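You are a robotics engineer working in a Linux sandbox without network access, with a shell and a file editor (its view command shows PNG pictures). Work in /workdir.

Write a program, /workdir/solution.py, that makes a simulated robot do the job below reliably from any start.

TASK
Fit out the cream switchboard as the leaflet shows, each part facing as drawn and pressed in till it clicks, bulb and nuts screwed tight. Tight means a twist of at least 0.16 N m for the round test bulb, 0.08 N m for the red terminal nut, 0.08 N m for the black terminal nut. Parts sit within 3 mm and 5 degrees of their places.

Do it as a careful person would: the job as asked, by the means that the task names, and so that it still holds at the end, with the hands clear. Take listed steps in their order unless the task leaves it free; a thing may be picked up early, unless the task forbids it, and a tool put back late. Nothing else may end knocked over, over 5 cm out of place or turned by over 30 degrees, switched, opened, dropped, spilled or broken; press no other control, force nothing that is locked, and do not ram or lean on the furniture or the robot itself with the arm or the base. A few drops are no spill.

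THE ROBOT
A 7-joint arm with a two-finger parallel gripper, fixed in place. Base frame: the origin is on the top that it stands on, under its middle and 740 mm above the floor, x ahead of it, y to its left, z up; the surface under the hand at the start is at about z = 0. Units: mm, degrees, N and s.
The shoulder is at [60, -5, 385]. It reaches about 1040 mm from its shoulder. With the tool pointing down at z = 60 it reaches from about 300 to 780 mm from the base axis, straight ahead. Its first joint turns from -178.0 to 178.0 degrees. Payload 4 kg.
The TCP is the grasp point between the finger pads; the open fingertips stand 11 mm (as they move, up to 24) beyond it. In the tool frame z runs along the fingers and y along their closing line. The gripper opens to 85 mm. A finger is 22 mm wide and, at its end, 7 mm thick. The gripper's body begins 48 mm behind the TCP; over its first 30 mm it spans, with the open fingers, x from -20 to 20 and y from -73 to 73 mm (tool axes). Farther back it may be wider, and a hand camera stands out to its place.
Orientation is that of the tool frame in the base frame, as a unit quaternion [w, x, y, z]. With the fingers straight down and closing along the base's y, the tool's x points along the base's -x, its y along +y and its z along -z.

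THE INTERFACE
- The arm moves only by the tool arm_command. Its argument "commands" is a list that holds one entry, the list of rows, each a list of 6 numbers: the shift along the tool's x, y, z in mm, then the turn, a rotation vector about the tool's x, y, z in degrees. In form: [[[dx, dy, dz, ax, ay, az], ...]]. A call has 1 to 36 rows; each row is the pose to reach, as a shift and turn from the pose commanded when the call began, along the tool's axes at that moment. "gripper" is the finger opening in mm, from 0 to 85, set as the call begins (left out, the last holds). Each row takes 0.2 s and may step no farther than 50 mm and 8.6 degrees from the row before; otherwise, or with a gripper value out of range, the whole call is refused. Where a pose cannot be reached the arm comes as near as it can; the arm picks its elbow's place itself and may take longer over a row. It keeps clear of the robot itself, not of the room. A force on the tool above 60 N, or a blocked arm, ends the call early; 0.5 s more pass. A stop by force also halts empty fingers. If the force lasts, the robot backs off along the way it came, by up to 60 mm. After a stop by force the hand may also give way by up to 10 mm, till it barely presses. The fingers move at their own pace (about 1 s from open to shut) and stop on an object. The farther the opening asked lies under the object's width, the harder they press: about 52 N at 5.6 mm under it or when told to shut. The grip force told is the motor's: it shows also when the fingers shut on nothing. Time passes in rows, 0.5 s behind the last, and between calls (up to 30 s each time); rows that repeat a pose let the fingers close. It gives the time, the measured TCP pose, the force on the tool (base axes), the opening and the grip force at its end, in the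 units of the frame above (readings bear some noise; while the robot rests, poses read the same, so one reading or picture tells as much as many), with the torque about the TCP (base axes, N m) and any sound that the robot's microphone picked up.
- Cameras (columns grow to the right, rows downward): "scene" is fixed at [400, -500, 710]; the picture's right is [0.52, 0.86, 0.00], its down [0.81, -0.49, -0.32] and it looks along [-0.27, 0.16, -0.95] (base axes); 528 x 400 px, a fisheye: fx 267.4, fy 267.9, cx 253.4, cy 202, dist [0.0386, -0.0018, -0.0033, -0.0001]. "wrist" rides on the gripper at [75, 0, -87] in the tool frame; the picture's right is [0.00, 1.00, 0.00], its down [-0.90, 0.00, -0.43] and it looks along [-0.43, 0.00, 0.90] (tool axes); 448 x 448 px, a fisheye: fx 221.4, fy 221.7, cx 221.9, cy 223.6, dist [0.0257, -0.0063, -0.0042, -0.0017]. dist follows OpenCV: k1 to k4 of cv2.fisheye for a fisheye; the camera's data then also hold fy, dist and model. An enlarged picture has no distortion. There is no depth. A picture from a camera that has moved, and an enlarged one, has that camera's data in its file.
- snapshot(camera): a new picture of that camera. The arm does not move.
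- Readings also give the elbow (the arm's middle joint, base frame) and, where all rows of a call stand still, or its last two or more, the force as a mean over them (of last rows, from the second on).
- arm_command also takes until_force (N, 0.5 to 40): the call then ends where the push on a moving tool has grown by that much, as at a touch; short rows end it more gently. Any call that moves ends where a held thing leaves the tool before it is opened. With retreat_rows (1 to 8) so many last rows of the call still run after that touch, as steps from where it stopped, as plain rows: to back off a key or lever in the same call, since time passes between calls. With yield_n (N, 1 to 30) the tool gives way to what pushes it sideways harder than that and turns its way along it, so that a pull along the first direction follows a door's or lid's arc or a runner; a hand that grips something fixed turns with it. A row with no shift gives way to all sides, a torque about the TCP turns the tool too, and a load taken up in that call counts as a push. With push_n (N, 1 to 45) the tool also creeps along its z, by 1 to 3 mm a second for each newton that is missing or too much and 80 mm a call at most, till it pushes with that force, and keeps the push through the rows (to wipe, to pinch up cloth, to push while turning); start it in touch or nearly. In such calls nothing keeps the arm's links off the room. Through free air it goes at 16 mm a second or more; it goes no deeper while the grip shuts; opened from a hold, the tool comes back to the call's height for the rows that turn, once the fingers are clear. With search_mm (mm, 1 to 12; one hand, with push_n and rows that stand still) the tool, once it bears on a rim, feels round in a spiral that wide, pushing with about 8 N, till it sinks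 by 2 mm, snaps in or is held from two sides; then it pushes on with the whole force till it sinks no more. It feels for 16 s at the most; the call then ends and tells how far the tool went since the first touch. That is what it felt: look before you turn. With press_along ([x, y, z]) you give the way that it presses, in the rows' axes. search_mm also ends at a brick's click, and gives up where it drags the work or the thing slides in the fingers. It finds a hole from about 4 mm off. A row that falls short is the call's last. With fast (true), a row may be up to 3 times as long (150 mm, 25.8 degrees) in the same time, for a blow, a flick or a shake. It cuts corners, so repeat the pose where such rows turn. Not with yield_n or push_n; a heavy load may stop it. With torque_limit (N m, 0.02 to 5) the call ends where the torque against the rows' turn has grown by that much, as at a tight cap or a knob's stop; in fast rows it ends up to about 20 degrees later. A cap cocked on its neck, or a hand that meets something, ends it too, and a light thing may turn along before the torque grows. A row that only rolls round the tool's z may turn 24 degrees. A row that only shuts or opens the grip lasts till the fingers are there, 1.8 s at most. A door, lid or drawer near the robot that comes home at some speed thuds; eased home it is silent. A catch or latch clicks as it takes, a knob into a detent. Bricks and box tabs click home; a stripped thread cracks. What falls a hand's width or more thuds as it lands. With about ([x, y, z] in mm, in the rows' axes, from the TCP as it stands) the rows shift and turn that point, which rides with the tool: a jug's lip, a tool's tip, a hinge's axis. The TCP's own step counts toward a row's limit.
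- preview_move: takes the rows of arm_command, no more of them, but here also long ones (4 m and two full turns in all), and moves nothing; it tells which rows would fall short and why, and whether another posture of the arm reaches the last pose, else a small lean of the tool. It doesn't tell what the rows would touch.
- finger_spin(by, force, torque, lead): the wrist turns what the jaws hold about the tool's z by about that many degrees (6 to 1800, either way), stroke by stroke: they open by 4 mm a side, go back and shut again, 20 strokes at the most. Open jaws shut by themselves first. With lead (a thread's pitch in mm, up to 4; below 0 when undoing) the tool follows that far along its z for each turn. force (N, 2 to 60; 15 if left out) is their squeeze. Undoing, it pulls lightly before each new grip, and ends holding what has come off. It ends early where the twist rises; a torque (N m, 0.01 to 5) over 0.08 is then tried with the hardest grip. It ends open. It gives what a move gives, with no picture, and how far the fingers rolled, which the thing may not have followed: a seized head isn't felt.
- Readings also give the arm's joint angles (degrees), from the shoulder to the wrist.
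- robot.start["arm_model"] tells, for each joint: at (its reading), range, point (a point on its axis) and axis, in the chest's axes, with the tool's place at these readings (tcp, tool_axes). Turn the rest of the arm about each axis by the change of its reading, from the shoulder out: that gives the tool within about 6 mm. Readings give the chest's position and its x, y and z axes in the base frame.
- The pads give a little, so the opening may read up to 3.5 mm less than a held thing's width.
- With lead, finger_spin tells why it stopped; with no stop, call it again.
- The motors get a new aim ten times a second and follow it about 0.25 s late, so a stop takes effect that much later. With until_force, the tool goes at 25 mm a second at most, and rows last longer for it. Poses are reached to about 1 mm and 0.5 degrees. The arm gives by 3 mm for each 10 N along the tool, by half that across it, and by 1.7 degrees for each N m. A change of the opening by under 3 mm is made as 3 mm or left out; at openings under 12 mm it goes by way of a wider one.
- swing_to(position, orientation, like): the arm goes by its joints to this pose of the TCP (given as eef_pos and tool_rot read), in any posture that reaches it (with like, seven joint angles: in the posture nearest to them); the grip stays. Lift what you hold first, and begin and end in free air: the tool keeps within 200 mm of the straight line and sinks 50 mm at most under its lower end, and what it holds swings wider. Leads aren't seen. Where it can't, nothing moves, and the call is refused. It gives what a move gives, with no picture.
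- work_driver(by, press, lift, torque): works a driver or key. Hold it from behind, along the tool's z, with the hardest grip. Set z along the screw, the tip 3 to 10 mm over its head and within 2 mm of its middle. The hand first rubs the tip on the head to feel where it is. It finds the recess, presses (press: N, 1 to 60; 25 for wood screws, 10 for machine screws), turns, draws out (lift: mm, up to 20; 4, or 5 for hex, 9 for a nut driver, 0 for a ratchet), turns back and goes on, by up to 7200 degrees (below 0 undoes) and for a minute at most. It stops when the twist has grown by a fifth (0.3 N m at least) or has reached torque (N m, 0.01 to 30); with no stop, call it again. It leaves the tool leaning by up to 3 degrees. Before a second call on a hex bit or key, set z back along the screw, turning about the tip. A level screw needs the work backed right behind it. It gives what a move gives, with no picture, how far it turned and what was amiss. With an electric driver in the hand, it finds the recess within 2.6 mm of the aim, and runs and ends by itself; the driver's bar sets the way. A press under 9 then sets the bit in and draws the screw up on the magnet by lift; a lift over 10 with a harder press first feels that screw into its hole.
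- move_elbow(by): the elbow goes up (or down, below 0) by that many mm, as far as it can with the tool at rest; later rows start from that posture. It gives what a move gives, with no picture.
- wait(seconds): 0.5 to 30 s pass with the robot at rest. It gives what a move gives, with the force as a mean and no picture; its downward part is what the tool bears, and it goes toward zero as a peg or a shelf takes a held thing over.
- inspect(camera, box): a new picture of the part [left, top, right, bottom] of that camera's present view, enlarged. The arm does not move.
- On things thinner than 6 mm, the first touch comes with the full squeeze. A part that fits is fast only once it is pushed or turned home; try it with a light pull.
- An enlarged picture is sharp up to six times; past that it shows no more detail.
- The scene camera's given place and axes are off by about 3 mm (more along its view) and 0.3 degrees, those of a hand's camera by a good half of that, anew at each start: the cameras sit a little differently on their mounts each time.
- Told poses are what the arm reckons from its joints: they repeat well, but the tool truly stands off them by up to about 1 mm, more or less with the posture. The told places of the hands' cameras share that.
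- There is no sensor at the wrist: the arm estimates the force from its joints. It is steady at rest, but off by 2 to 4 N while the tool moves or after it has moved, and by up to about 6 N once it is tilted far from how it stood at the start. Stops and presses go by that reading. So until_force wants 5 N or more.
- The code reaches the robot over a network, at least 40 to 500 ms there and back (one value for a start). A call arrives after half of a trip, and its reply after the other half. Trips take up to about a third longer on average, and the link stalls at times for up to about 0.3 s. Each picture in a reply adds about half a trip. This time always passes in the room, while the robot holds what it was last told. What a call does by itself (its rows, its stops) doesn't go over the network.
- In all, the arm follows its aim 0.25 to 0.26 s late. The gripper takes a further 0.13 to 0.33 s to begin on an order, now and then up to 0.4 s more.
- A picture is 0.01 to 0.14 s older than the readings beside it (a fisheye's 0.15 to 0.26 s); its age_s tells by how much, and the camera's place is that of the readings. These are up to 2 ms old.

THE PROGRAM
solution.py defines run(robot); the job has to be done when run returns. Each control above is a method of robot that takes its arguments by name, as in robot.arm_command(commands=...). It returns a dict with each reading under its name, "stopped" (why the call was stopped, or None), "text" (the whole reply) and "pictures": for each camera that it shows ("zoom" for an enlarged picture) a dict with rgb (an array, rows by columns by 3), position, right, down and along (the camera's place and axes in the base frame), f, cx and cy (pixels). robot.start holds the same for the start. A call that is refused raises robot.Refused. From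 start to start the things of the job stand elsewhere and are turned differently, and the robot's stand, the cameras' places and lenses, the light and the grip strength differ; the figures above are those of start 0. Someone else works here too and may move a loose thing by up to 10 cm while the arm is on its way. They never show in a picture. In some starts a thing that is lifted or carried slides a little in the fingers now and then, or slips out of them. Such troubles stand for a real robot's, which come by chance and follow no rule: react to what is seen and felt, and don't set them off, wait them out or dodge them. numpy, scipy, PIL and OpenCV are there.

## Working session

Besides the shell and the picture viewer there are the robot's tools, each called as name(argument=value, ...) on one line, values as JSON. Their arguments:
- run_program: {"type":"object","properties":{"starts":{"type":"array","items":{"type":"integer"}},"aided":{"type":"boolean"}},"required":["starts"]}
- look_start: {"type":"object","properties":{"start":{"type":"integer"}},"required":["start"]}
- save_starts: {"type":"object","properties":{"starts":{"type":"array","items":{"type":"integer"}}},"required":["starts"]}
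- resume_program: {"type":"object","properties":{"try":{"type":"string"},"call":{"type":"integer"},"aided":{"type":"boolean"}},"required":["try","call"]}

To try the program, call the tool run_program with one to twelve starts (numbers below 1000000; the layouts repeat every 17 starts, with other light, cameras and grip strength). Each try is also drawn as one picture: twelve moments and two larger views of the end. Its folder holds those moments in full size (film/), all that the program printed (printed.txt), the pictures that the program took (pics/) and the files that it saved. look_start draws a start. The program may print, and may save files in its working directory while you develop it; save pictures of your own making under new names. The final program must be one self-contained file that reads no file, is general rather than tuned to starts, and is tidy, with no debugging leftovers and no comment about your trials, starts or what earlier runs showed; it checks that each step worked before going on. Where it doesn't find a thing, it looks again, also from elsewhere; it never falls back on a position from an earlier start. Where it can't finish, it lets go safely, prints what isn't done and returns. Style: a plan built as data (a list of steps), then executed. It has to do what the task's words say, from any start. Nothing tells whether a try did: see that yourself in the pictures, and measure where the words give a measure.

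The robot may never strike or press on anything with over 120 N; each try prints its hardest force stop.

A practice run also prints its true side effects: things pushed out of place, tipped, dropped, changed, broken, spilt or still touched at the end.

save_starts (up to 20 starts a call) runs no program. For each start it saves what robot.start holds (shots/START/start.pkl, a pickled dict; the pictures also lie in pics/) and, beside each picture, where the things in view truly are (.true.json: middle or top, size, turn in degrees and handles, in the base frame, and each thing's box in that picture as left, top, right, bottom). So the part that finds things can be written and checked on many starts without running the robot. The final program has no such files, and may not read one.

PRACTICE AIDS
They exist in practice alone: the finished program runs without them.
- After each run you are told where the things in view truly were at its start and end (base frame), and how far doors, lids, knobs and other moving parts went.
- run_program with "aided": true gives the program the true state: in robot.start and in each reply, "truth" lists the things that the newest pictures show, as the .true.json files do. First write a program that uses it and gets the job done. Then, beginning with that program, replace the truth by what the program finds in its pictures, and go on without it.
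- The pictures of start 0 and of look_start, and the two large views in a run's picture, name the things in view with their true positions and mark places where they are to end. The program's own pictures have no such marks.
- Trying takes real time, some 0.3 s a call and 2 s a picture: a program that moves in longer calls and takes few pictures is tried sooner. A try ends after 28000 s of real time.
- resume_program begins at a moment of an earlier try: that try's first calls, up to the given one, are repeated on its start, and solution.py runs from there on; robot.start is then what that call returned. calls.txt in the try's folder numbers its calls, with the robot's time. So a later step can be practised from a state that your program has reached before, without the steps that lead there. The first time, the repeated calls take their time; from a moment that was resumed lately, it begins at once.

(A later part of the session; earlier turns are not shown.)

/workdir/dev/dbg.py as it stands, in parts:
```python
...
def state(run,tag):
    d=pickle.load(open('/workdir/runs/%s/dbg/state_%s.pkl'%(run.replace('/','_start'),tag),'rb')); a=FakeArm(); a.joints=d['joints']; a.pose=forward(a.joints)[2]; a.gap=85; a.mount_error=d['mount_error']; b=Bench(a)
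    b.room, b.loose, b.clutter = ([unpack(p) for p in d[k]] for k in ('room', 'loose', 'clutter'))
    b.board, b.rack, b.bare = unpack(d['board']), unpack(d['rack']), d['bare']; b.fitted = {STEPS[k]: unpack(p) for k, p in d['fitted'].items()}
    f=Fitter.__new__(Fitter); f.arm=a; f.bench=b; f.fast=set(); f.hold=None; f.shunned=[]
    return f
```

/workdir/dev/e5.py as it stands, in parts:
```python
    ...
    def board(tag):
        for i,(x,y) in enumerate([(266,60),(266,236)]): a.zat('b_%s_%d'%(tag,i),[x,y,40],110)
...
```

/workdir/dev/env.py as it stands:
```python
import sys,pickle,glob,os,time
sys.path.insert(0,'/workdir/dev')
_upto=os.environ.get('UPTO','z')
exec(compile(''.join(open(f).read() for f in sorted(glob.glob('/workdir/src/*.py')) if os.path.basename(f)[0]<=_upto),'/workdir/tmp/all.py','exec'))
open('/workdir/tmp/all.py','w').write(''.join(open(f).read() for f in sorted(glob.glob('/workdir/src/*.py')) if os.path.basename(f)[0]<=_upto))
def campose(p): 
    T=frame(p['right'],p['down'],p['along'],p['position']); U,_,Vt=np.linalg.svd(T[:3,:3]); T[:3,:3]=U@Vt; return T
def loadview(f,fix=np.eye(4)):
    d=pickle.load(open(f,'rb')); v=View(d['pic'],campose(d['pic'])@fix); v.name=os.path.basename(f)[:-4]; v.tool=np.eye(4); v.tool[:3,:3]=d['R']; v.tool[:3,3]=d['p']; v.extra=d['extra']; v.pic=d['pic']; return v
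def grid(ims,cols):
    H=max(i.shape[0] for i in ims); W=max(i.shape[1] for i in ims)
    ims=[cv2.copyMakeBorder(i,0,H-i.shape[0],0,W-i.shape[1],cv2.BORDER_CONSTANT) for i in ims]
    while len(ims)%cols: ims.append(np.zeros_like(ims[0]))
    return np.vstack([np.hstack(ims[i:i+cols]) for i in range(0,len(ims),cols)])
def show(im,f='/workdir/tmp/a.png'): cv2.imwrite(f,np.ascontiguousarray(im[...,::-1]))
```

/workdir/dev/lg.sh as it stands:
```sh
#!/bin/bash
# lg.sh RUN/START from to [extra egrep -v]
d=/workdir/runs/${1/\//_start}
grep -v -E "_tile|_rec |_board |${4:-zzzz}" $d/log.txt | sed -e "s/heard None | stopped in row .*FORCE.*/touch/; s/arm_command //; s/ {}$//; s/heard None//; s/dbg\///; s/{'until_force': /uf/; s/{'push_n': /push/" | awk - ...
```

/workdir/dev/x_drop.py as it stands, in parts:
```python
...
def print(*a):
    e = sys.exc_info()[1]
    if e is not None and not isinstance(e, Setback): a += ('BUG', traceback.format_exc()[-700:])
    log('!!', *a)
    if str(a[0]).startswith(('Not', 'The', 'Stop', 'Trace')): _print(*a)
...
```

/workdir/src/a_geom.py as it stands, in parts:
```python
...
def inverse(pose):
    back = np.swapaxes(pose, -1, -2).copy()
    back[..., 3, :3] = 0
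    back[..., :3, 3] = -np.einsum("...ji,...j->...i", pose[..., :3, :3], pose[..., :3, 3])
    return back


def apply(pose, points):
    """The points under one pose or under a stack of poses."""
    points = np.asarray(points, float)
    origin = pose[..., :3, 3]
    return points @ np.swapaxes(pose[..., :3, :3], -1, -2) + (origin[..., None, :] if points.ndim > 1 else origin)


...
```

run_program(starts=[34,35,36,37,38,39,41,42,47,48,49,50])

```text
start 34: the program ran to its end; ended at 2271 s after 1187 calls; force stops 0; side effects: none; picture: runs/037_start34/film.png
truly, at the start (base frame, mm): red terminal middle [422.0, 619.0, 10.0], turned -23.0 degrees; black terminal middle [517.0, 466.0, 10.0], turned 70.0 degrees; bulb holder middle [127.0, 333.0, 22.0], turned -67.0 degrees; white socket middle [418.0, -5.0, 15.0], turned -150.0 degrees; black socket middle [316.0, -193.0, 15.0], turned -28.0 degrees; fan regulator middle [391.0, -324.0, 19.0], turned -37.0 degrees; main switch middle [433.0, 176.0, 16.0], turned 74.0 degrees; fuse base middle [276.0, 591.0, 14.0], turned -38.0 degrees; pilot lamp middle [440.0, 248.0, 12.0], turned 22.0 degrees; piano switch middle [348.0, -104.0, 12.0], turned -119.0 degrees; piano switch middle [252.0, -111.0, 12.0], turned 29.0 degrees; piano switch middle [170.0, -121.0, 16.0], turned -123.0 degrees; piano switch middle [154.0, -218.0, 12.0], turned 95.0 degrees; fuse carrier middle [201.0, 428.0, 10.0], turned -33.0 degrees; regulator knob middle [413.0, -117.0, 9.0], turned 40.0 degrees; red terminal nut middle [518.0, -183.0, 10.0], turned 167.0 degrees
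truly, at the end (base frame, mm): red terminal middle [336.0, 285.0, 49.0], turned 0.0 degrees; black terminal middle [286.0, 285.0, 49.0], turned -90.0 degrees; bulb holder middle [310.0, 222.0, 53.0], turned -180.0 degrees; white socket middle [310.0, 156.0, 46.0], turned -90.0 degrees; black socket middle [310.0, 92.0, 46.0], turned -90.0 degrees; fan regulator middle [310.0, 28.0, 50.0], turned -90.0 degrees; main switch middle [216.0, 272.0, 47.0], turned -90.0 degrees; fuse base middle [216.0, 221.0, 45.0], turned -90.0 degrees; pilot lamp middle [216.0, 177.0, 48.0], turned -90.0 degrees; piano switch middle [216.0, 61.0, 47.0], turned -90.0 degrees; piano switch middle [216.0, 137.0, 47.0], turned -91.0 degrees; piano switch middle [216.0, 23.0, 47.0], turned -90.0 degrees; piano switch middle [216.0, 99.0, 47.0], turned -90.0 degrees; fuse carrier middle [216.0, 221.0, 63.0], turned -90.0 degrees; regulator knob middle [310.0, 28.0, 66.0], turned -90.0 degrees; red terminal nut middle [336.0, 285.0, 65.0], turned 175.0 degrees
#273 fingertips bulb holder
#790 fingertips fuse base
#879 fuse carrier: it is not where it was seen
#1187 The switchboard is fitted out.

start 35: the program ran to its end; ended at 2243 s after 1141 calls; force stops 0; side effects: none; picture: runs/037_start35/film.png
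truly, at the start (base frame, mm): red terminal middle [817.0, 123.0, 10.0], turned -98.0 degrees; black terminal middle [541.0, -38.0, 10.0], turned 17.0 degrees; bulb holder middle [668.0, 242.0, 22.0], turned 58.0 degrees; white socket middle [-30.0, -231.0, 15.0], turned 152.0 degrees; black socket middle [94.0, -309.0, 15.0], turned 8.0 degrees; fan regulator middle [185.0, -243.0, 19.0], turned 133.0 degrees; main switch middle [318.0, 241.0, 16.0], turned -27.0 degrees; fuse base middle [595.0, 203.0, 14.0], turned 144.0 degrees; pilot lamp middle [474.0, 307.0, 12.0], turned 166.0 degrees; piano switch middle [275.0, -230.0, 12.0], turned 61.0 degrees; piano switch middle [202.0, -350.0, 12.0], turned -91.0 degrees; piano switch middle [286.0, -476.0, 12.0], turned -142.0 degrees; piano switch middle [315.0, -385.0, 12.0], turned -58.0 degrees; fuse carrier middle [638.0, 351.0, 10.0], turned -37.0 degrees; regulator knob middle [302.0, -307.0, 9.0], turned 63.0 degrees; red terminal nut middle [393.0, -181.0, 10.0], turned -63.0 degrees
truly, at the end (base frame, mm): red terminal middle [510.0, 35.0, 49.0], turned 135.0 degrees; black terminal middle [474.0, 70.0, 49.0], turned 135.0 degrees; bulb holder middle [447.0, 8.0, 53.0], turned -45.0 degrees; white socket middle [400.0, -38.0, 46.0], turned -135.0 degrees; black socket middle [355.0, -83.0, 46.0], turned -135.0 degrees; fan regulator middle [310.0, -129.0, 50.0], turned -135.0 degrees; main switch middle [416.0, 110.0, 47.0], turned -135.0 degrees; fuse base middle [380.0, 74.0, 45.0], turned -135.0 degrees; pilot lamp middle [349.0, 43.0, 48.0], turned 45.0 degrees; piano switch middle [293.0, -12.0, 47.0], turned -135.0 degrees; piano switch middle [240.0, -66.0, 47.0], turned -135.0 degrees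; piano switch middle [267.0, -39.0, 47.0], turned -136.0 degrees; piano switch middle [320.0, 15.0, 47.0], turned -135.0 degrees; fuse carrier middle [379.0, 74.0, 63.0], turned -135.0 degrees; regulator knob middle [310.0, -129.0, 66.0], turned -135.0 degrees; red terminal nut middle [510.0, 35.0, 65.0], turned -44.0 degrees
#256 bulb holder: it is not where it was seen
#1141 The switchboard is fitted out.

start 36: the program ran to its end; ended at 2191 s after 1194 calls; force stops 0; side effects: none; picture: runs/037_start36/film.png
truly, at the start (base frame, mm): red terminal middle [546.0, -59.0, 10.0], turned 150.0 degrees; black terminal middle [645.0, -23.0, 10.0], turned -129.0 degrees; bulb holder middle [554.0, 222.0, 22.0], turned 85.0 degrees; white socket middle [166.0, -235.0, 15.0], turned -125.0 degrees; black socket middle [144.0, -469.0, 15.0], turned -96.0 degrees; fan regulator middle [49.0, -376.0, 19.0], turned 114.0 degrees; main switch middle [334.0, 157.0, 16.0], turned 156.0 degrees; fuse base middle [510.0, -117.0, 14.0], turned 160.0 degrees; pilot lamp middle [406.0, 356.0, 12.0], turned -112.0 degrees; piano switch middle [-112.0, -249.0, 12.0], turned -166.0 degrees; piano switch middle [-66.0, -335.0, 12.0], turned -90.0 degrees; piano switch middle [390.0, -232.0, 12.0], turned -3.0 degrees; piano switch middle [355.0, -330.0, 12.0], turned 150.0 degrees; fuse carrier middle [594.0, 328.0, 10.0], turned 175.0 degrees; regulator knob middle [306.0, -262.0, 9.0], turned 41.0 degrees; red terminal nut middle [442.0, -144.0, 10.0], turned -179.0 degrees
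truly, at the end (base frame, mm): red terminal middle [474.0, -1.0, 49.0], turned 135.0 degrees; black terminal middle [439.0, 35.0, 49.0], turned 135.0 degrees; bulb holder middle [412.0, -27.0, 53.0], turned 135.0 degrees; white socket middle [365.0, -74.0, 46.0], turned -135.0 degrees; black socket middle [320.0, -119.0, 46.0], turned -135.0 degrees; fan regulator middle [274.0, -164.0, 50.0], turned -135.0 degrees; main switch middle [380.0, 75.0, 47.0], turned -135.0 degrees; fuse base middle [344.0, 39.0, 45.0], turned -135.0 degrees; pilot lamp middle [313.0, 8.0, 48.0], turned -135.0 degrees; piano switch middle [285.0, -21.0, 47.0], turned -136.0 degrees; piano switch middle [204.0, -101.0, 47.0], turned -135.0 degrees; piano switch middle [258.0, -47.0, 47.0], turned -135.0 degrees; piano switch middle [231.0, -74.0, 47.0], turned -135.0 degrees; fuse carrier middle [345.0, 39.0, 63.0], turned 45.0 degrees; regulator knob middle [274.0, -164.0, 66.0], turned -135.0 degrees; red terminal nut middle [474.0, -1.0, 65.0], turned -160.0 degrees
#1194 The switchboard is fitted out.

start 37: the program ran to its end; ended at 2215 s after 1155 calls; force stops 0; side effects: none; picture: runs/037_start37/film.png
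truly, at the start (base frame, mm): red terminal middle [413.0, 409.0, 10.0], turned 131.0 degrees; black terminal middle [408.0, 251.0, 10.0], turned -133.0 degrees; bulb holder middle [274.0, 712.0, 22.0], turned 30.0 degrees; white socket middle [499.0, -35.0, 15.0], turned 14.0 degrees; black socket middle [409.0, 20.0, 15.0], turned -94.0 degrees; fan regulator middle [275.0, -184.0, 19.0], turned 2.0 degrees; main switch middle [79.0, 484.0, 16.0], turned -38.0 degrees; fuse base middle [203.0, 487.0, 14.0], turned 25.0 degrees; pilot lamp middle [113.0, 589.0, 12.0], turned -75.0 degrees; piano switch middle [272.0, -44.0, 12.0], turned 6.0 degrees; piano switch middle [450.0, -236.0, 12.0], turned -4.0 degrees; piano switch middle [203.0, 29.0, 12.0], turned -114.0 degrees; piano switch middle [131.0, -250.0, 12.0], turned 41.0 degrees; fuse carrier middle [273.0, 553.0, 10.0], turned -24.0 degrees; regulator knob middle [415.0, 130.0, 9.0], turned -55.0 degrees; red terminal nut middle [352.0, 28.0, 10.0], turned 106.0 degrees
truly, at the end (base frame, mm): red terminal middle [336.0, 385.0, 49.0], turned -180.0 degrees; black terminal middle [286.0, 385.0, 49.0], turned 180.0 degrees; bulb holder middle [310.0, 322.0, 53.0], turned -90.0 degrees; white socket middle [310.0, 256.0, 46.0], turned -90.0 degrees; black socket middle [310.0, 192.0, 46.0], turned -90.0 degrees; fan regulator middle [310.0, 128.0, 50.0], turned -90.0 degrees; main switch middle [216.0, 372.0, 47.0], turned -90.0 degrees; fuse base middle [216.0, 321.0, 45.0], turned 90.0 degrees; pilot lamp middle [216.0, 277.0, 48.0], turned -90.0 degrees; piano switch middle [216.0, 237.0, 47.0], turned -90.0 degrees; piano switch middle [216.0, 123.0, 47.0], turned -90.0 degrees; piano switch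 middle [216.0, 161.0, 47.0], turned -91.0 degrees; piano switch middle [216.0, 199.0, 47.0], turned -90.0 degrees; fuse carrier middle [216.0, 321.0, 63.0], turned -90.0 degrees; regulator knob middle [310.0, 128.0, 66.0], turned -90.0 degrees; red terminal nut middle [336.0, 385.0, 65.0], turned 33.0 degrees
#797 fingertips fuse base
#1155 The switchboard is fitted out.

start 38: the program ran to its end; ended at 2403 s after 1301 calls; force stops 0; side effects: none; picture: runs/037_start38/film.png
truly, at the start (base frame, mm): red terminal middle [69.0, 618.0, 10.0], turned 52.0 degrees; black terminal middle [502.0, 620.0, 10.0], turned -92.0 degrees; bulb holder middle [204.0, 435.0, 22.0], turned -109.0 degrees; white socket middle [409.0, 196.0, 15.0], turned -20.0 degrees; black socket middle [286.0, -331.0, 15.0], turned 67.0 degrees; fan regulator middle [468.0, -41.0, 19.0], turned -3.0 degrees; main switch middle [258.0, 682.0, 16.0], turned -179.0 degrees; fuse base middle [65.0, 412.0, 14.0], turned 91.0 degrees; pilot lamp middle [112.0, 542.0, 12.0], turned -111.0 degrees; piano switch middle [162.0, -29.0, 12.0], turned 31.0 degrees; piano switch middle [394.0, 48.0, 12.0], turned -128.0 degrees; piano switch middle [250.0, -201.0, 12.0], turned 61.0 degrees; piano switch middle [399.0, -108.0, 12.0], turned 14.0 degrees; fuse carrier middle [419.0, 275.0, 10.0], turned 79.0 degrees; regulator knob middle [215.0, -121.0, 9.0], turned 129.0 degrees; red terminal nut middle [270.0, -1.0, 10.0], turned 146.0 degrees
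truly, at the end (base frame, mm): red terminal middle [336.0, 335.0, 49.0], turned 0.0 degrees; black terminal middle [286.0, 335.0, 49.0], turned -90.0 degrees; bulb holder middle [310.0, 272.0, 53.0], turned 180.0 degrees; white socket middle [310.0, 206.0, 46.0], turned -90.0 degrees; black socket middle [310.0, 142.0, 46.0], turned -90.0 degrees; fan regulator middle [310.0, 78.0, 50.0], turned -90.0 degrees; main switch middle [216.0, 322.0, 47.0], turned -90.0 degrees; fuse base middle [216.0, 271.0, 45.0], turned 90.0 degrees; pilot lamp middle [216.0, 227.0, 48.0], turned -90.0 degrees; piano switch middle [216.0, 149.0, 47.0], turned -90.0 degrees; piano switch middle [216.0, 111.0, 47.0], turned -91.0 degrees; piano switch middle [216.0, 187.0, 47.0], turned -90.0 degrees; piano switch middle [216.0, 73.0, 47.0], turned -90.0 degrees; fuse carrier middle [215.0, 271.0, 63.0], turned 90.0 degrees; regulator knob middle [310.0, 78.0, 66.0], turned -90.0 degrees; red terminal nut middle [336.0, 335.0, 65.0], turned 175.0 degrees
#185 black socket: a swing was stopped (the held thing left the tool; the commanded pose is now the measured one)
#276 bulb holder: it has slipped in the fingers
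#326 fingertips bulb holder
#1300 The switchboard is fitted out.

start 39: the program ran to its end; ended at 3859 s after 2193 calls; force stops 0; side effects: none; picture: runs/037_start39/film.png
truly, at the start (base frame, mm): red terminal middle [115.0, 432.0, 10.0], turned -148.0 degrees; black terminal middle [387.0, 219.0, 10.0], turned 26.0 degrees; white socket middle [402.0, 3.0, 15.0], turned 13.0 degrees; black socket middle [324.0, -83.0, 15.0], turned 86.0 degrees; fan regulator middle [350.0, -210.0, 19.0], turned 80.0 degrees; main switch middle [275.0, 383.0, 16.0], turned 83.0 degrees; fuse base middle [262.0, 482.0, 14.0], turned 26.0 degrees; pilot lamp middle [523.0, 407.0, 12.0], turned -47.0 degrees; piano switch middle [446.0, -213.0, 12.0], turned -163.0 degrees; piano switch middle [168.0, -129.0, 12.0], turned -162.0 degrees; piano switch middle [317.0, -299.0, 12.0], turned 82.0 degrees; piano switch middle [186.0, -298.0, 12.0], turned 159.0 degrees; fuse carrier middle [487.0, 543.0, 10.0], turned 131.0 degrees; regulator knob middle [244.0, -109.0, 9.0], turned 144.0 degrees; red terminal nut middle [459.0, 136.0, 10.0], turned -11.0 degrees; black terminal nut middle [422.0, -106.0, 10.0], turned -30.0 degrees
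truly, at the end (base frame, mm): red terminal middle [336.0, 285.0, 49.0], turned -90.0 degrees; black terminal middle [286.0, 285.0, 49.0], turned -90.0 degrees; bulb holder middle [310.0, 222.0, 53.0], turned -180.0 degrees; white socket middle [310.0, 156.0, 46.0], turned -90.0 degrees; black socket middle [310.0, 92.0, 46.0], turned -90.0 degrees; fan regulator middle [310.0, 28.0, 50.0], turned -90.0 degrees; main switch middle [216.0, 272.0, 47.0], turned -90.0 degrees; fuse base middle [216.0, 221.0, 45.0], turned 90.0 degrees; pilot lamp middle [216.0, 177.0, 48.0], turned 90.0 degrees; piano switch middle [216.0, 99.0, 47.0], turned -90.0 degrees; piano switch middle [216.0, 61.0, 47.0], turned -90.0 degrees; piano switch middle [216.0, 137.0, 47.0], turned -91.0 degrees; piano switch middle [216.0, 23.0, 47.0], turned -90.0 degrees; fuse carrier middle [230.0, 460.0, 14.0], turned -90.0 degrees; regulator knob middle [310.0, 28.0, 66.0], turned -91.0 degrees; red terminal nut middle [336.0, 285.0, 65.0], turned 22.0 degrees
#221 white socket: a swing was stopped (the held thing left the tool; the commanded pose is now the measured one)
#284 bulb holder: a swing was stopped (the held thing left the tool; the commanded pose is now the measured one)
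#312 bulb holder: the fingers did not shut on it as they should
#431 black terminal: the fingers did not shut on it as they should
#687 piano switch: there is no free way for the arm
#694 piano switch: there is no free way for the arm
#701 piano switch: there is no free way for the arm
#708 piano switch: there is no free way for the arm
#715 piano switch: there is no free way for the arm
#781 piano switch: a swing was stopped (the held thing left the tool; the commanded pose is now the measured one)
#934 piano switch: a swing was stopped (the held thing left the tool; the commanded pose is now the measured one)
#1240 regulator knob: a swing was stopped (the held thing left the tool; the commanded pose is now the measured one)
#2193 Not done: fuse carrier

start 41: the program ran to its end; ended at 2612 s after 1241 calls; force stops 0; side effects: none; picture: runs/037_start41/film.png
truly, at the start (base frame, mm): red terminal middle [501.0, 420.0, 10.0], turned -117.0 degrees; black terminal middle [127.0, 276.0, 10.0], turned 109.0 degrees; bulb holder middle [392.0, 305.0, 22.0], turned 92.0 degrees; white socket middle [553.0, -125.0, 15.0], turned -9.0 degrees; black socket middle [254.0, -178.0, 15.0], turned 39.0 degrees; fan regulator middle [253.0, -75.0, 19.0], turned -101.0 degrees; main switch middle [216.0, 571.0, 16.0], turned -3.0 degrees; fuse base middle [72.0, 470.0, 14.0], turned 8.0 degrees; pilot lamp middle [289.0, 377.0, 12.0], turned -174.0 degrees; piano switch middle [418.0, 90.0, 12.0], turned 68.0 degrees; piano switch middle [418.0, -55.0, 12.0], turned 56.0 degrees; piano switch middle [69.0, -306.0, 12.0], turned -18.0 degrees; piano switch middle [372.0, -171.0, 12.0], turned -160.0 degrees; fuse carrier middle [242.0, 491.0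, 10.0], turned -17.0 degrees; regulator knob middle [405.0, 162.0, 9.0], turned 77.0 degrees; red terminal nut middle [192.0, -284.0, 10.0], turned -85.0 degrees
truly, at the end (base frame, mm): red terminal middle [336.0, 285.0, 49.0], turned -90.0 degrees; black terminal middle [286.0, 285.0, 49.0], turned 91.0 degrees; bulb holder middle [310.0, 222.0, 53.0], turned 180.0 degrees; white socket middle [310.0, 156.0, 46.0], turned -90.0 degrees; black socket middle [310.0, 92.0, 46.0], turned -90.0 degrees; fan regulator middle [310.0, 28.0, 50.0], turned -90.0 degrees; main switch middle [216.0, 272.0, 47.0], turned -90.0 degrees; fuse base middle [216.0, 221.0, 45.0], turned -90.0 degrees; pilot lamp middle [216.0, 177.0, 48.0], turned -90.0 degrees; piano switch middle [216.0, 99.0, 47.0], turned -90.0 degrees; piano switch middle [216.0, 61.0, 47.0], turned -90.0 degrees; piano switch middle [216.0, 137.0, 47.0], turned -90.0 degrees; piano switch middle [216.0, 23.0, 47.0], turned -90.0 degrees; fuse carrier middle [216.0, 221.0, 63.0], turned -90.0 degrees; regulator knob middle [310.0, 28.0, 66.0], turned -90.0 degrees; red terminal nut middle [336.0, 285.0, 65.0], turned 124.0 degrees
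#183 black socket: the fingers did not shut on it as they should
#1240 The switchboard is fitted out.

start 42: the program ran to its end; ended at 2283 s after 1236 calls; force stops 0; side effects: none; picture: runs/037_start42/film.png
truly, at the start (base frame, mm): red terminal middle [598.0, 184.0, 10.0], turned -122.0 degrees; black terminal middle [649.0, -31.0, 10.0], turned 36.0 degrees; bulb holder middle [448.0, 99.0, 22.0], turned -40.0 degrees; white socket middle [217.0, -383.0, 15.0], turned -35.0 degrees; black socket middle [21.0, -256.0, 15.0], turned -67.0 degrees; fan regulator middle [-75.0, -405.0, 19.0], turned 110.0 degrees; main switch middle [409.0, 191.0, 16.0], turned -44.0 degrees; fuse base middle [746.0, 53.0, 14.0], turned 31.0 degrees; pilot lamp middle [556.0, 227.0, 12.0], turned -80.0 degrees; piano switch middle [137.0, -174.0, 12.0], turned -141.0 degrees; piano switch middle [329.0, -302.0, 12.0], turned -58.0 degrees; piano switch middle [53.0, -158.0, 12.0], turned -42.0 degrees; piano switch middle [168.0, -259.0, 12.0], turned 126.0 degrees; fuse carrier middle [532.0, -101.0, 10.0], turned 45.0 degrees; regulator knob middle [399.0, -229.0, 9.0], turned -144.0 degrees; red terminal nut middle [67.0, -460.0, 10.0], turned -104.0 degrees
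truly, at the end (base frame, mm): red terminal middle [439.0, -36.0, 49.0], turned -136.0 degrees; black terminal middle [404.0, -1.0, 49.0], turned 135.0 degrees; bulb holder middle [376.0, -62.0, 53.0], turned -45.0 degrees; white socket middle [329.0, -109.0, 46.0], turned -135.0 degrees; black socket middle [284.0, -154.0, 46.0], turned -135.0 degrees; fan regulator middle [239.0, -199.0, 50.0], turned -135.0 degrees; main switch middle [345.0, 40.0, 47.0], turned -135.0 degrees; fuse base middle [309.0, 3.0, 45.0], turned -135.0 degrees; pilot lamp middle [278.0, -28.0, 48.0], turned -135.0 degrees; piano switch middle [250.0, -56.0, 47.0], turned -135.0 degrees; piano switch middle [169.0, -137.0, 47.0], turned -135.0 degrees; piano switch middle [223.0, -83.0, 47.0], turned -136.0 degrees; piano switch middle [196.0, -110.0, 47.0], turned -135.0 degrees; fuse carrier middle [309.0, 3.0, 63.0], turned 45.0 degrees; regulator knob middle [239.0, -199.0, 66.0], turned -135.0 degrees; red terminal nut middle [439.0, -36.0, 65.0], turned 18.0 degrees
#538 fingertips piano switch
#665 piano switch: it is not where it was seen
#872 fingertips fuse base
#1236 The switchboard is fitted out.

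start 47: the program ran to its end; ended at 2007 s after 1089 calls; force stops 0; side effects: none; picture: runs/037_start47/film.png
truly, at the start (base frame, mm): red terminal middle [89.0, 249.0, 10.0], turned 81.0 degrees; black terminal middle [164.0, 570.0, 10.0], turned -80.0 degrees; bulb holder middle [227.0, 497.0, 22.0], turned 130.0 degrees; white socket middle [489.0, -108.0, 15.0], turned -161.0 degrees; black socket middle [414.0, 194.0, 15.0], turned 171.0 degrees; fan regulator middle [159.0, -289.0, 19.0], turned 14.0 degrees; main switch middle [207.0, 652.0, 16.0], turned 40.0 degrees; fuse base middle [142.0, 456.0, 14.0], turned -113.0 degrees; pilot lamp middle [500.0, 608.0, 12.0], turned 41.0 degrees; piano switch middle [211.0, -6.0, 16.0], turned -108.0 degrees; piano switch middle [347.0, -25.0, 12.0], turned 131.0 degrees; piano switch middle [404.0, -180.0, 12.0], turned -19.0 degrees; piano switch middle [270.0, -245.0, 12.0], turned -174.0 degrees; fuse carrier middle [312.0, 479.0, 10.0], turned 89.0 degrees; regulator knob middle [177.0, -211.0, 9.0], turned -110.0 degrees; red terminal nut middle [448.0, 38.0, 10.0], turned -135.0 degrees
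truly, at the end (base frame, mm): red terminal middle [336.0, 335.0, 49.0], turned 90.0 degrees; black terminal middle [286.0, 335.0, 49.0], turned -90.0 degrees; bulb holder middle [310.0, 272.0, 53.0], turned 180.0 degrees; white socket middle [310.0, 206.0, 46.0], turned -90.0 degrees; black socket middle [310.0, 142.0, 46.0], turned -90.0 degrees; fan regulator middle [310.0, 78.0, 50.0], turned -90.0 degrees; main switch middle [216.0, 322.0, 47.0], turned -90.0 degrees; fuse base middle [216.0, 271.0, 45.0], turned -90.0 degrees; pilot lamp middle [216.0, 227.0, 48.0], turned 90.0 degrees; piano switch middle [216.0, 73.0, 47.0], turned -90.0 degrees; piano switch middle [216.0, 111.0, 47.0], turned -90.0 degrees; piano switch middle [216.0, 149.0, 47.0], turned -90.0 degrees; piano switch middle [216.0, 187.0, 47.0], turned -90.0 degrees; fuse carrier middle [216.0, 271.0, 63.0], turned -90.0 degrees; regulator knob middle [310.0, 78.0, 66.0], turned -90.0 degrees; red terminal nut middle [336.0, 335.0, 65.0], turned -87.0 degrees
#1089 The switchboard is fitted out.

start 48: the program ran to its end; ended at 2343 s after 1288 calls; force stops 0; side effects: none; picture: runs/037_start48/film.png
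truly, at the start (base frame, mm): red terminal middle [409.0, 249.0, 10.0], turned -39.0 degrees; black terminal middle [165.0, 474.0, 10.0], turned -97.0 degrees; bulb holder middle [130.0, 279.0, 22.0], turned 174.0 degrees; white socket middle [426.0, 103.0, 15.0], turned 4.0 degrees; black socket middle [498.0, -261.0, 15.0], turned -98.0 degrees; fan regulator middle [390.0, -183.0, 19.0], turned -78.0 degrees; main switch middle [300.0, 461.0, 16.0], turned -178.0 degrees; fuse base middle [213.0, 368.0, 14.0], turned -60.0 degrees; pilot lamp middle [-6.0, 380.0, 12.0], turned 96.0 degrees; piano switch middle [236.0, -122.0, 16.0], turned -121.0 degrees; piano switch middle [408.0, 6.0, 12.0], turned 101.0 degrees; piano switch middle [201.0, -231.0, 12.0], turned 121.0 degrees; piano switch middle [273.0, -354.0, 12.0], turned 118.0 degrees; fuse carrier middle [524.0, 493.0, 10.0], turned -12.0 degrees; regulator knob middle [329.0, -257.0, 9.0], turned -86.0 degrees; red terminal nut middle [267.0, -197.0, 10.0], turned 29.0 degrees
truly, at the end (base frame, mm): red terminal middle [336.0, 235.0, 49.0], turned -90.0 degrees; black terminal middle [286.0, 235.0, 49.0], turned -90.0 degrees; bulb holder middle [310.0, 172.0, 53.0], turned -179.0 degrees; white socket middle [310.0, 106.0, 46.0], turned -90.0 degrees; black socket middle [310.0, 42.0, 46.0], turned -90.0 degrees; fan regulator middle [310.0, -22.0, 50.0], turned -90.0 degrees; main switch middle [216.0, 222.0, 47.0], turned -90.0 degrees; fuse base middle [216.0, 171.0, 45.0], turned -90.0 degrees; pilot lamp middle [216.0, 127.0, 48.0], turned -90.0 degrees; piano switch middle [216.0, -27.0, 47.0], turned -90.0 degrees; piano switch middle [216.0, 87.0, 47.0], turned -90.0 degrees; piano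 switch middle [216.0, 11.0, 47.0], turned -90.0 degrees; piano switch middle [216.0, 49.0, 47.0], turned -90.0 degrees; fuse carrier middle [216.0, 171.0, 63.0], turned -90.0 degrees; regulator knob middle [310.0, -22.0, 66.0], turned -91.0 degrees; red terminal nut middle [336.0, 235.0, 65.0], turned -110.0 degrees
#616 piano switch: a swing was stopped (the held thing left the tool; the commanded pose is now the measured one)
#672 piano switch: a swing was stopped (the held thing left the tool; the commanded pose is now the measured one)
#752 piano switch: it has slipped in the fingers
#1278 screw anew test bulb
#1288 The switchboard is fitted out.

start 49: the program ran to its end; ended at 2894 s after 1422 calls; force stops 0; side effects: none; picture: runs/037_start49/film.png
truly, at the start (base frame, mm): red terminal middle [84.0, 526.0, 10.0], turned 132.0 degrees; black terminal middle [514.0, 487.0, 10.0], turned 73.0 degrees; bulb holder middle [2.0, 286.0, 22.0], turned -104.0 degrees; white socket middle [419.0, -224.0, 15.0], turned 6.0 degrees; black socket middle [437.0, 63.0, 15.0], turned 104.0 degrees; fan regulator middle [336.0, -294.0, 19.0], turned -50.0 degrees; main switch middle [497.0, 368.0, 16.0], turned -132.0 degrees; fuse base middle [166.0, 589.0, 14.0], turned 139.0 degrees; pilot lamp middle [287.0, 401.0, 12.0], turned -29.0 degrees; piano switch middle [72.0, -247.0, 12.0], turned 14.0 degrees; piano switch middle [337.0, -114.0, 12.0], turned 25.0 degrees; piano switch middle [248.0, -420.0, 12.0], turned -55.0 degrees; piano switch middle [156.0, -265.0, 12.0], turned 128.0 degrees; fuse carrier middle [441.0, 204.0, 10.0], turned -129.0 degrees; regulator knob middle [266.0, -134.0, 9.0], turned -147.0 degrees; red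 terminal nut middle [401.0, -283.0, 10.0], turned -82.0 degrees
truly, at the end (base frame, mm): red terminal middle [336.0, 235.0, 49.0], turned -180.0 degrees; black terminal middle [286.0, 235.0, 49.0], turned -180.0 degrees; bulb holder middle [310.0, 172.0, 53.0], turned -90.0 degrees; white socket middle [310.0, 106.0, 46.0], turned -90.0 degrees; black socket middle [310.0, 42.0, 46.0], turned -90.0 degrees; fan regulator middle [310.0, -22.0, 50.0], turned -90.0 degrees; main switch middle [216.0, 222.0, 47.0], turned -90.0 degrees; fuse base middle [216.0, 171.0, 45.0], turned 90.0 degrees; pilot lamp middle [216.0, 127.0, 48.0], turned -90.0 degrees; piano switch middle [216.0, -27.0, 47.0], turned -90.0 degrees; piano switch middle [216.0, 87.0, 47.0], turned -90.0 degrees; piano switch middle [216.0, 49.0, 47.0], turned -90.0 degrees; piano switch middle [216.0, 11.0, 47.0], turned -90.0 degrees; fuse carrier middle [216.0, 171.0, 63.0], turned -90.0 degrees; regulator knob middle [310.0, -22.0, 66.0], turned -90.0 degrees; red terminal nut middle [336.0, 235.0, 65.0], turned -58.0 degrees
#154 fan regulator: it has slipped in the fingers
#653 piano switch: it has slipped in the fingers
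#1060 black nut: a swing was stopped (the held thing left the tool; the commanded pose is now the measured one)
#1086 black nut: it has slipped in the fingers
#1422 The switchboard is fitted out.

start 50: the program ran to its end; ended at 2558 s after 1246 calls; force stops 0; side effects: none; picture: runs/037_start50/film.png
truly, at the start (base frame, mm): red terminal middle [411.0, 275.0, 10.0], turned 15.0 degrees; black terminal middle [301.0, 417.0, 10.0], turned -105.0 degrees; bulb holder middle [571.0, 474.0, 22.0], turned 159.0 degrees; white socket middle [438.0, 133.0, 15.0], turned 73.0 degrees; black socket middle [317.0, -134.0, 15.0], turned -179.0 degrees; fan regulator middle [444.0, -223.0, 19.0], turned -50.0 degrees; main switch middle [89.0, 254.0, 16.0], turned 136.0 degrees; fuse base middle [190.0, 380.0, 14.0], turned -13.0 degrees; pilot lamp middle [197.0, 608.0, 12.0], turned -91.0 degrees; piano switch middle [370.0, -304.0, 12.0], turned -71.0 degrees; piano switch middle [376.0, -62.0, 12.0], turned -40.0 degrees; piano switch middle [182.0, -53.0, 12.0], turned -177.0 degrees; piano switch middle [228.0, -231.0, 12.0], turned 30.0 degrees; fuse carrier middle [102.0, 486.0, 10.0], turned -65.0 degrees; regulator knob middle [439.0, -154.0, 9.0], turned -1.0 degrees; red terminal nut middle [407.0, 35.0, 10.0], turned 46.0 degrees
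truly, at the end (base frame, mm): red terminal middle [336.0, 285.0, 49.0], turned -90.0 degrees; black terminal middle [286.0, 285.0, 49.0], turned -90.0 degrees; bulb holder middle [310.0, 222.0, 53.0], turned 90.0 degrees; white socket middle [310.0, 156.0, 46.0], turned -90.0 degrees; black socket middle [310.0, 92.0, 46.0], turned -90.0 degrees; fan regulator middle [310.0, 28.0, 50.0], turned -90.0 degrees; main switch middle [216.0, 272.0, 47.0], turned -90.0 degrees; fuse base middle [216.0, 221.0, 45.0], turned -90.0 degrees; pilot lamp middle [216.0, 177.0, 48.0], turned -90.0 degrees; piano switch middle [216.0, 23.0, 47.0], turned -90.0 degrees; piano switch middle [216.0, 99.0, 47.0], turned -91.0 degrees; piano switch middle [216.0, 137.0, 47.0], turned -91.0 degrees; piano switch middle [216.0, 61.0, 47.0], turned -90.0 degrees; fuse carrier middle [216.0, 221.0, 63.0], turned -90.0 degrees; regulator knob middle [310.0, 28.0, 66.0], turned -90.0 degrees; red terminal nut middle [336.0, 285.0, 65.0], turned 53.0 degrees
#775 pilot lamp: it is not where it was seen
#796 pilot lamp: it is not where it was seen
#1246 The switchboard is fitted out.
```

```bash
cd /workdir/dev; grep -n "===== 14" ../runs/037_start39/log.txt | head -2; t=$(grep "===== 14" ../runs/037_start39/log.txt | head -1 | awk '{print $1}'); W=175 ./lg.sh 037/39 $t $((t+230)) "askew|survey|goal shift|travel|touch|FORCE" | head -50
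```

```text
694:  2098 #1285 ===== 14 fuse carrier
923:  3143 #1764 ===== 14 fuse carrier
 2098 #1285 308_seat_regulator_knob e0.95 h 0.1
 2098 #1285 ===== 14 fuse carrier
 2098 #1285 plan fuse carrier 48 w46 hold 2.5 pick 1.3 (30) put 2.1 (60) at [260. 530. 10.] 1.2s
 2114 #1295 309_confirm_fuse_carrier fuse carrier r2 [487.4 542.4 10.4] p0.65 e0.99 s1.00 x0.01 ok d [-0.2 -0.2 0.4] [0.4 0.4 0. ]
 2136 #1307 310_hand_fuse_carrier e0.96 d(tool) [0.9 0.4 2.2] [ 0.2 2.2 -0.2] gap 46.1
 2141 #1311 311_hand_fuse_carrier e0.99 d(tool) [0. 0.3 0.4] [-0.1 0.5 -0. ] gap 46.1
 2142 #1312 target [259.3 509.1 31. ] at [259.3 508.7 35.8] rot [0. 0.3 0.3]
 2148 #1316 plan fuse carrier 2 none 1.1s
 2148 #1316 plan fuse carrier 2 none 2.4s
 2148 #1316 plan fuse carrier 48 w20 hold 1.0 pick 0.5 (0) put 0.2 (0) at [230. 460. 10.] 0.3s
 2164 #1324 312_confirm_fuse_carrier fuse carrier r0 [259.5 530.3 13.8] p0.81 e1.00 s1.00 x0.00 ok d [-0.5 0.3 0.3] [ 0. 0.3 -0.1]
 2175 #1332 313_hand_fuse_carrier e0.99 d(tool) [0.3 0.3 0.2] [0. 0.1 0.1] gap 19.9
 2180 #1336 314_hand_fuse_carrier e0.99 d(tool) [-0.2 0. -0.3] [-0. 0. -0.] gap 19.9
 2182 #1337 target [230.1 460.4 34.8] at [229.8 460.8 39.8] rot [-0.1 0.2 0.1]
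 2187 #1341 plan fuse carrier 2 none 1.1s
 2187 #1341 plan fuse carrier 2 none 2.5s
 2187 #1341 plan fuse carrier 48 w20 hold 1.0 pick 0.5 (0) put 0.2 (0) at [150. 430. 10.] 0.3s
 2195 #1346 315_confirm_fuse_carrier fuse carrier r0 [230.1 460. 13.9] p0.81 e1.00 s1.00 x0.00 ok d [0.1 0. 0.3] [-0.1 0.3 -0.2]
 2207 #1354 316_hand_fuse_carrier e0.99 d(tool) [-0.2 0.4 -0.3] [0.1 0. 0.1] gap 19.9
 2212 #1358 317_hand_fuse_carrier e0.99 d(tool) [0.1 0.1 0. ] [ 0.1 0.1 -0. ] gap 19.9
 2213 #1359 target [149.9 430.5 34.6] at [150.6 430.5 38.9] rot [-0.4 0.2 -0.2]
 2219 #1363 plan fuse carrier 2 none 1.0s
 2219 #1363 plan fuse carrier 2 none 2.1s
 2219 #1363 plan fuse carrier 48 w20 hold 1.0 pick 0.6 (0) put 0.2 (0) at [230. 460. 10.] 0.3s
 2227 #1368 318_confirm_fuse_carrier fuse carrier r0 [149.8 429.8 13.9] p0.82 e1.00 s1.00 x0.02 ok d [-0.2 -0.2 0.3] [0. 0.3 0.1]
 2238 #1376 319_hand_fuse_carrier e0.99 d(tool) [0.2 0.6 0. ] [0.1 0. 0.3] gap 19.9
 2244 #1380 320_hand_fuse_carrier e0.99 d(tool) [-0.2 -0.2 -0.3] [-0. 0.1 0. ] gap 19.9
 2245 #1381 target [230. 460.4 34.6] at [230.1 460.5 40.3] rot [ 0.3 0.1 -0.3]
 2250 #1385 plan fuse carrier 2 none 1.1s
 2250 #1385 plan fuse carrier 2 none 2.4s
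 2250 #1385 plan fuse carrier 48 w20 hold 1.0 pick 0.5 (0) put 0.2 (0) at [150. 430. 10.] 0.3s
 2258 #1390 321_confirm_fuse_carrier fuse carrier r0 [230.2 459.9 13.8] p0.82 e1.00 s1.00 x0.00 ok d [ 0.2 -0.1 0.3] [ 0. 0.2 -0.3]
 2271 #1399 322_hand_fuse_carrier e0.99 d(tool) [-0.1 0.3 -0.2] [0.1 0.1 0.1] gap 19.9
 2276 #1403 323_hand_fuse_carrier e0.99 d(tool) [-0.1 0.1 -0.2] [ 0.1 0.1 -0. ] gap 19.9
 2277 #1404 target [150.2 430.5 35.1] at [149.5 430.5 40. ] rot [ 0.1 -0.1 0.4]
 2282 #1408 plan fuse carrier 2 none 1.0s
 2282 #1408 plan fuse carrier 2 none 2.1s
 2282 #1408 plan fuse carrier 48 w20 hold 1.0 pick 0.6 (0) put 0.2 (0) at [230. 460. 10.] 0.3s
 2290 #1413 324_confirm_fuse_carrier fuse carrier r0 [151. 430.6 13.9] p0.82 e1.00 s1.00 x0.02 ok d [1. 0.6 0.3] [-0. 0.3 0.2]
 2303 #1422 325_hand_fuse_carrier e0.99 d(tool) [-0.1 0.4 -0.2] [0. 0.1 0.1] gap 19.9
 2308 #1426 326_hand_fuse_carrier e0.99 d(tool) [ 0. -0.3 -0.1] [ 0. -0. -0.1] gap 19.9
 2309 #1427 target [229.9 460.2 34.6] at [229.4 460.5 39.6] rot [-0.2 -0.3 -0.1]
 2314 #1431 plan fuse carrier 2 none 1.1s
 2314 #1431 plan fuse carrier 2 none 2.3s
 2314 #1431 plan fuse carrier 48 w20 hold 1.0 pick 0.5 (0) put 0.2 (0) at [150. 430. 10.] 0.3s
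 2322 #1436 327_confirm_fuse_carrier fuse carrier r0 [230.2 459.9 13.8] p0.82 e1.00 s1.00 x0.00 ok d [ 0.2 -0.1 0.3] [-0. 0.3 0.2]
```

```bash
cd /workdir/dev && t=$(grep "===== 18" ../runs/037_start48/log.txt | head -1 | awk '{print $1}'); W=330 ./lg.sh 037/48 $((t+80)) 9999 "askew|survey|goal shift|travel|FORCE|plan" | tail -14; grep -h census ../runs/037_*/log.txt | cut -c1-200
```

```text
 2195 #1268 250_hand_test_bulb e0.93 d(tool) [-0.2 -0.2 -0.1] [ 0.1 -0. 0. ] gap 43.9
 2196 #1269 target [309.8 171.2 126.4] at [310. 171.6 145.7] rot [0.2 0.3 0.3]
 2199 #1272 finger_spin {'by': 720} [309.8, 171.1, 132.3] F [0.1, -0.3, 0.4] gap 64.8 | {'fingers rolled': 720.0, 'strokes': 6}
 2262 #1273 finger_spin {'by': 720} [309.5, 170.8, 152.9] F [0.6, -0.3, 0.1] gap 0.0 | the grip shut on nothing {'fingers rolled': 352.0, 'strokes': 4}
 2317 #1278 252_seat_test_bulb e0.99 h 0.1
 2317 #1278 !! screw anew test bulb
 2324 #1283 finger_spin {'by': 720} [309.8, 171.2, 125.3] F [1.1, 0.4, 1.1] gap 64.4 | the twist at the wrist rose to the torque asked for {'fingers rolled': 0.0, 'strokes': 2}
 2340 #1287 254_seat_test_bulb e0.98 h 0.0
 2343 #1288 !! The switchboard is fitted out.
 2343 #1288 end; cpu 161
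```

```bash
cd /workdir/dev && export OMP_NUM_THREADS=1 OPENBLAS_NUM_THREADS=1; python3 - <<'E'
from dbg import *
np.set_printoptions(suppress=True,linewidth=200)
for tag in ('12','13','14'):
    b=state('037/39',tag).bench
    print(tag,[(t.kind.name,apply(inverse(b.board.pose),t.middle).round().tolist(),t.doubt,round(t.merit,2)) for t in b.loose], [apply(inverse(b.board.pose),t.middle).round().tolist() for t in b.clutter], [(t.kind.name,t.doubt) for t in b.fitted.values() if t.doubt])
E
cat t16.py; W=175 ./lg.sh 037/39 1040 1180 "askew|survey|goal shift|touch|FORCE" | head -30
```

```text
12 [('fuse carrier', [-392.0, 218.0, 10.0], 2.0, np.float64(1.84)), ('test bulb', [-409.0, -126.0, 20.0], 2.0, np.float64(1.72)), ('black nut', [256.0, 151.0, 10.0], 2.0, np.float64(1.2)), ('night lamp', [330.0, 60.0, 25.0], 2.0, np.float64(1.64)), ('main switch', [-233.0, 5.0, 15.0], 2.0, np.float64(1.49)), ('red nut', [11.0, 206.0, 10.0], 2.0, np.float64(1.69)), ('pilot lamp', [-70.0, -48.0, 65.0], 4.0, np.float64(0.81)), ('regulator knob', [258.0, -26.0, 9.0], 2.0, np.float64(1.73))] [[501.0, 341.0, 43.0], [-556.0, 383.0, 35.0], [-513.0, 311.0, 32.0], [-480.0, 341.0, 30.0], [-566.0, 334.0, 29.0], [-509.0, 393.0, 28.0]] []
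13 [('fuse carrier', [-392.0, 218.0, 10.0], 2.0, np.float64(1.84)), ('test bulb', [-409.0, -126.0, 20.0], 2.0, np.float64(1.72)), ('black nut', [256.0, 151.0, 10.0], 2.0, np.float64(1.2)), ('night lamp', [330.0, 60.0, 25.0], 2.0, np.float64(1.64)), ('red nut', [11.0, 206.0, 10.0], 2.0, np.float64(1.69)), ('pilot lamp', [-70.0, -48.0, 65.0], 4.0, np.float64(0.81)), ('regulator knob', [258.0, -26.0, 9.0], 2.0, np.float64(1.73))] [[501.0, 341.0, 43.0], [-556.0, 383.0, 35.0], [-513.0, 311.0, 32.0], [-480.0, 341.0, 30.0], [-566.0, 334.0, 29.0], [-509.0, 393.0, 28.0]] []
14 [('test bulb', [-409.0, -126.0, 20.0], 2.0, np.float64(1.72)), ('pilot lamp', [-70.0, -48.0, 65.0], 4.0, np.float64(0.81)), ('fuse carrier', [-310.0, -40.0, 13.0], 2.0, np.float64(1.84))] [[501.0, 341.0, 43.0], [-556.0, 383.0, 35.0], [-513.0, 311.0, 32.0], [-480.0, 341.0, 30.0], [-566.0, 334.0, 29.0], [-509.0, 393.0, 28.0]] []
# why can't seat k be reached: t16.py RUN/START k
from dry import *
f=state(sys.argv[1],'explored'); refresh(f.bench); b=f.bench; k=int(sys.argv[2]); step=STEPS[k]
b.loose=[]
for s in STEPS[:k]: b.fitted[s]=Thing(s.kind.solids,f.seat(s),.5,s.kind)
seat=f.seat(step); kind=step.kind; th=b.obstacles(); print('seat',seat[:3,3].round(), 'r',np.linalg.norm(seat[:2,3]-SHOULDER[:2]))
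src=(shift(100,-400,14))@kind.spins
for styles in (SQUARE_HOLDS,TIGHT_HOLDS):
    opts=holds(kind,src,seat@kind.spins,(0,seat[2,3]),styles)
    for hold,puts in zip(opts,stands(opts,seat@kind.spins)):
        for p in sorted(puts,key=lambda p:p.cost)[:1]:
            c=hand_balls(hold.opening); res=[]
            for share in (0,.5,1):
                pb=placed_balls(p.off(share)@p.tool,c); r=[clearance(pb,[t],10) for t in th]; j=int(np.argmin(r)); res.append('%.1f %s'%(r[j],th[j].kind.name[:6] if th[j].kind else th[j].solids[0].paint))
            zb=inverse(b.board.pose)[:3,:3]@p.tool[:3,:3]
            if hold.cost+p.cost<9: print('w%d s%d hold %.1f put %.1f'%(hold.width,hold.slack,hold.cost,p.cost),'z',zb[:,2].round(2),'cam',zb[:,0].round(1),res,'arm %.0f'%clearance(arm_balls(p.joints),th,10))
 1060 #653 travel to [ -9. 442. 102.] [ 94. 46. -4. 101. -1. 37. 144.]
 1062 #656 210_confirm_red_terminal red terminal r0 [-11.5 441.2 18. ] p0.87 e0.89 s1.00 x0.00 ok d [-1.5 1.2 0. ] [-0.2 0.2 -0.3]
 1076 #664 travel to [339. 285. 134.] [ 41. 39. -2. 111. -5. 35. 142.]
 1078 #667 211_hand_red_terminal e0.93 d(tool) [-0. 0.5 -0.1] [-0. 0.2 -0.1] gap 19.9
 1082 #672 213_hand_red_terminal e0.92 d(tool) [ 0.1 -0.1 0. ] [ 0. 0.2 -0. ] gap 19.9
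 1084 #673 target [339. 284.8 72.9] at [339.6 284.7 90.4] rot [ 0.3 0.2 -0.2]
 1086 #676 push20} [339.2, 284.7, 73.1] F [-3.8, -3.6, 20.2] gap 19.9 heard snap | 
 1094 #681 215_seat_red_terminal e0.97 h 0.3
 1094 #681 ===== 6 piano switch
 1094 #681 plan piano switch 48 w54 hold 2.1 pick 1.4 (30) put 2.1 (60) at [ 570. -210. 14.] 0.3s
 1128 #687 !! piano switch: there is no free way for the arm
 1130 #688 plan piano switch 48 w54 hold 2.1 pick 3.4 (30) put 2.1 (60) at [ 570. -210. 14.] 0.5s
 1158 #694 !! piano switch: there is no free way for the arm
 1160 #695 plan piano switch 48 w54 hold 2.1 pick 5.4 (30) put 2.1 (60) at [ 570. -210. 14.] 0.5s
```

```bash
cd /workdir/dev && export OMP_NUM_THREADS=1 OPENBLAS_NUM_THREADS=1; grep -E "_rec pilot.* [56][0-9]\.[0-9]? ?\]|_askew.*ok" ../runs/037_start39/log.txt | cut -c1-130; echo; echo "on-board matches that were accepted, runs 036/037:"; grep -hE "_rec .* [5-9][0-9]\.[0-9]? *\].* ok" ../runs/037_*/log.txt | cut -c1-130 | head -20; n=$(grep -E "_rec pilot.* [56][0-9]\.[0-9]? ?\].* ok" ../runs/037_start39/log.txt | sed 's/.*dbg\/0*//; s/_rec.*//' | paste -sd,); python3 dbg.py 3 1 037/39:$n
```

```text
   402 #294 dbg/110_askew bulb holder r0 [312.8 221.   61.8] p0.47 e0.75 s1.00 x0.00 ok up [0.58 0.56 0.59]
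   459 #323 dbg/129_askew bulb holder r2 [313.1 217.5  61.3] p0.54 e0.82 s1.00 x0.02 ok up [0.41 0.9  0.12]
   848 #528 dbg/184_askew black terminal r2 [418.7 219.9  10.2] p0.62 e0.74 s1.00 x0.00 ok up [ 0.98 -0.06  0.21]
  1605 #949 dbg/254_askew piano switch r2 [  61.4 -242.2   11.3] p0.88 e0.88 s1.00 x0.00 ok up [0.98 0.   0.22]

on-board matches that were accepted, runs 036/037:
   459 #323 dbg/128_rec bulb holder r2 [310.3 218.3  70.3] p0.59 e0.58 s1.00 x0.04 ok
   848 #530 dbg/187_rec pilot lamp r3 [223.6 220.1  72.3] p0.28 e0.63 s1.00 x0.10 ok
```

View /workdir/tmp/a.png

```text
read_image /workdir/tmp/a.png failed: ret.returncode=1, ret.stderr=b'convert: the picture is 1344x64512 pixels; each side may be at most 4096\n'
```

```bash
cd /workdir/dev && export OMP_NUM_THREADS=1 OPENBLAS_NUM_THREADS=1; python3 dbg.py 3 1 037/39:187,110,129;  grep -hE "(_rec|_askew) .* [5-9][0-9]\.[0-9]? *\].* ok" ../runs/036_*/log.txt | sed 's/.*dbg\///' | awk '{for(i=1;i<=NF;i++) if($i ~ /^p-?[0-9]/){print $2,$3,$i,$(i+1),$(i+3)}}' | sort -k4 | head -24 | paste - - 
```

```text
pilot lamp p0.51 e0.50 x0.03	bulb holder p0.44 e0.51 x0.02
bulb holder p0.44 e0.51 x0.03	black socket p0.33 e0.52 x0.00
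bulb holder p0.72 e0.52 x0.22	bulb holder p0.64 e0.53 x0.13
bulb holder p0.49 e0.54 x0.01	pilot lamp p0.45 e0.55 x0.01
pilot lamp p0.44 e0.55 x0.02	pilot lamp p0.52 e0.56 x0.04
fuse carrier p0.49 e0.56 x0.09	white socket p0.50 e0.57 x0.02
bulb holder p0.57 e0.58 x0.04	bulb holder p0.52 e0.59 x0.00
main switch p0.32 e0.60 x0.03	white socket p0.71 e0.61 x0.00
bulb holder p0.44 e0.61 x0.02	black socket p0.23 e0.62 x0.00
pilot lamp p0.51 e0.63 x0.03	bulb holder p0.55 e0.64 x0.01
piano switch p0.33 e0.64 x0.01	red nut p0.82 e0.64 x0.01
piano switch p0.31 e0.64 x0.02	white socket p0.68 e0.65 x0.00
```

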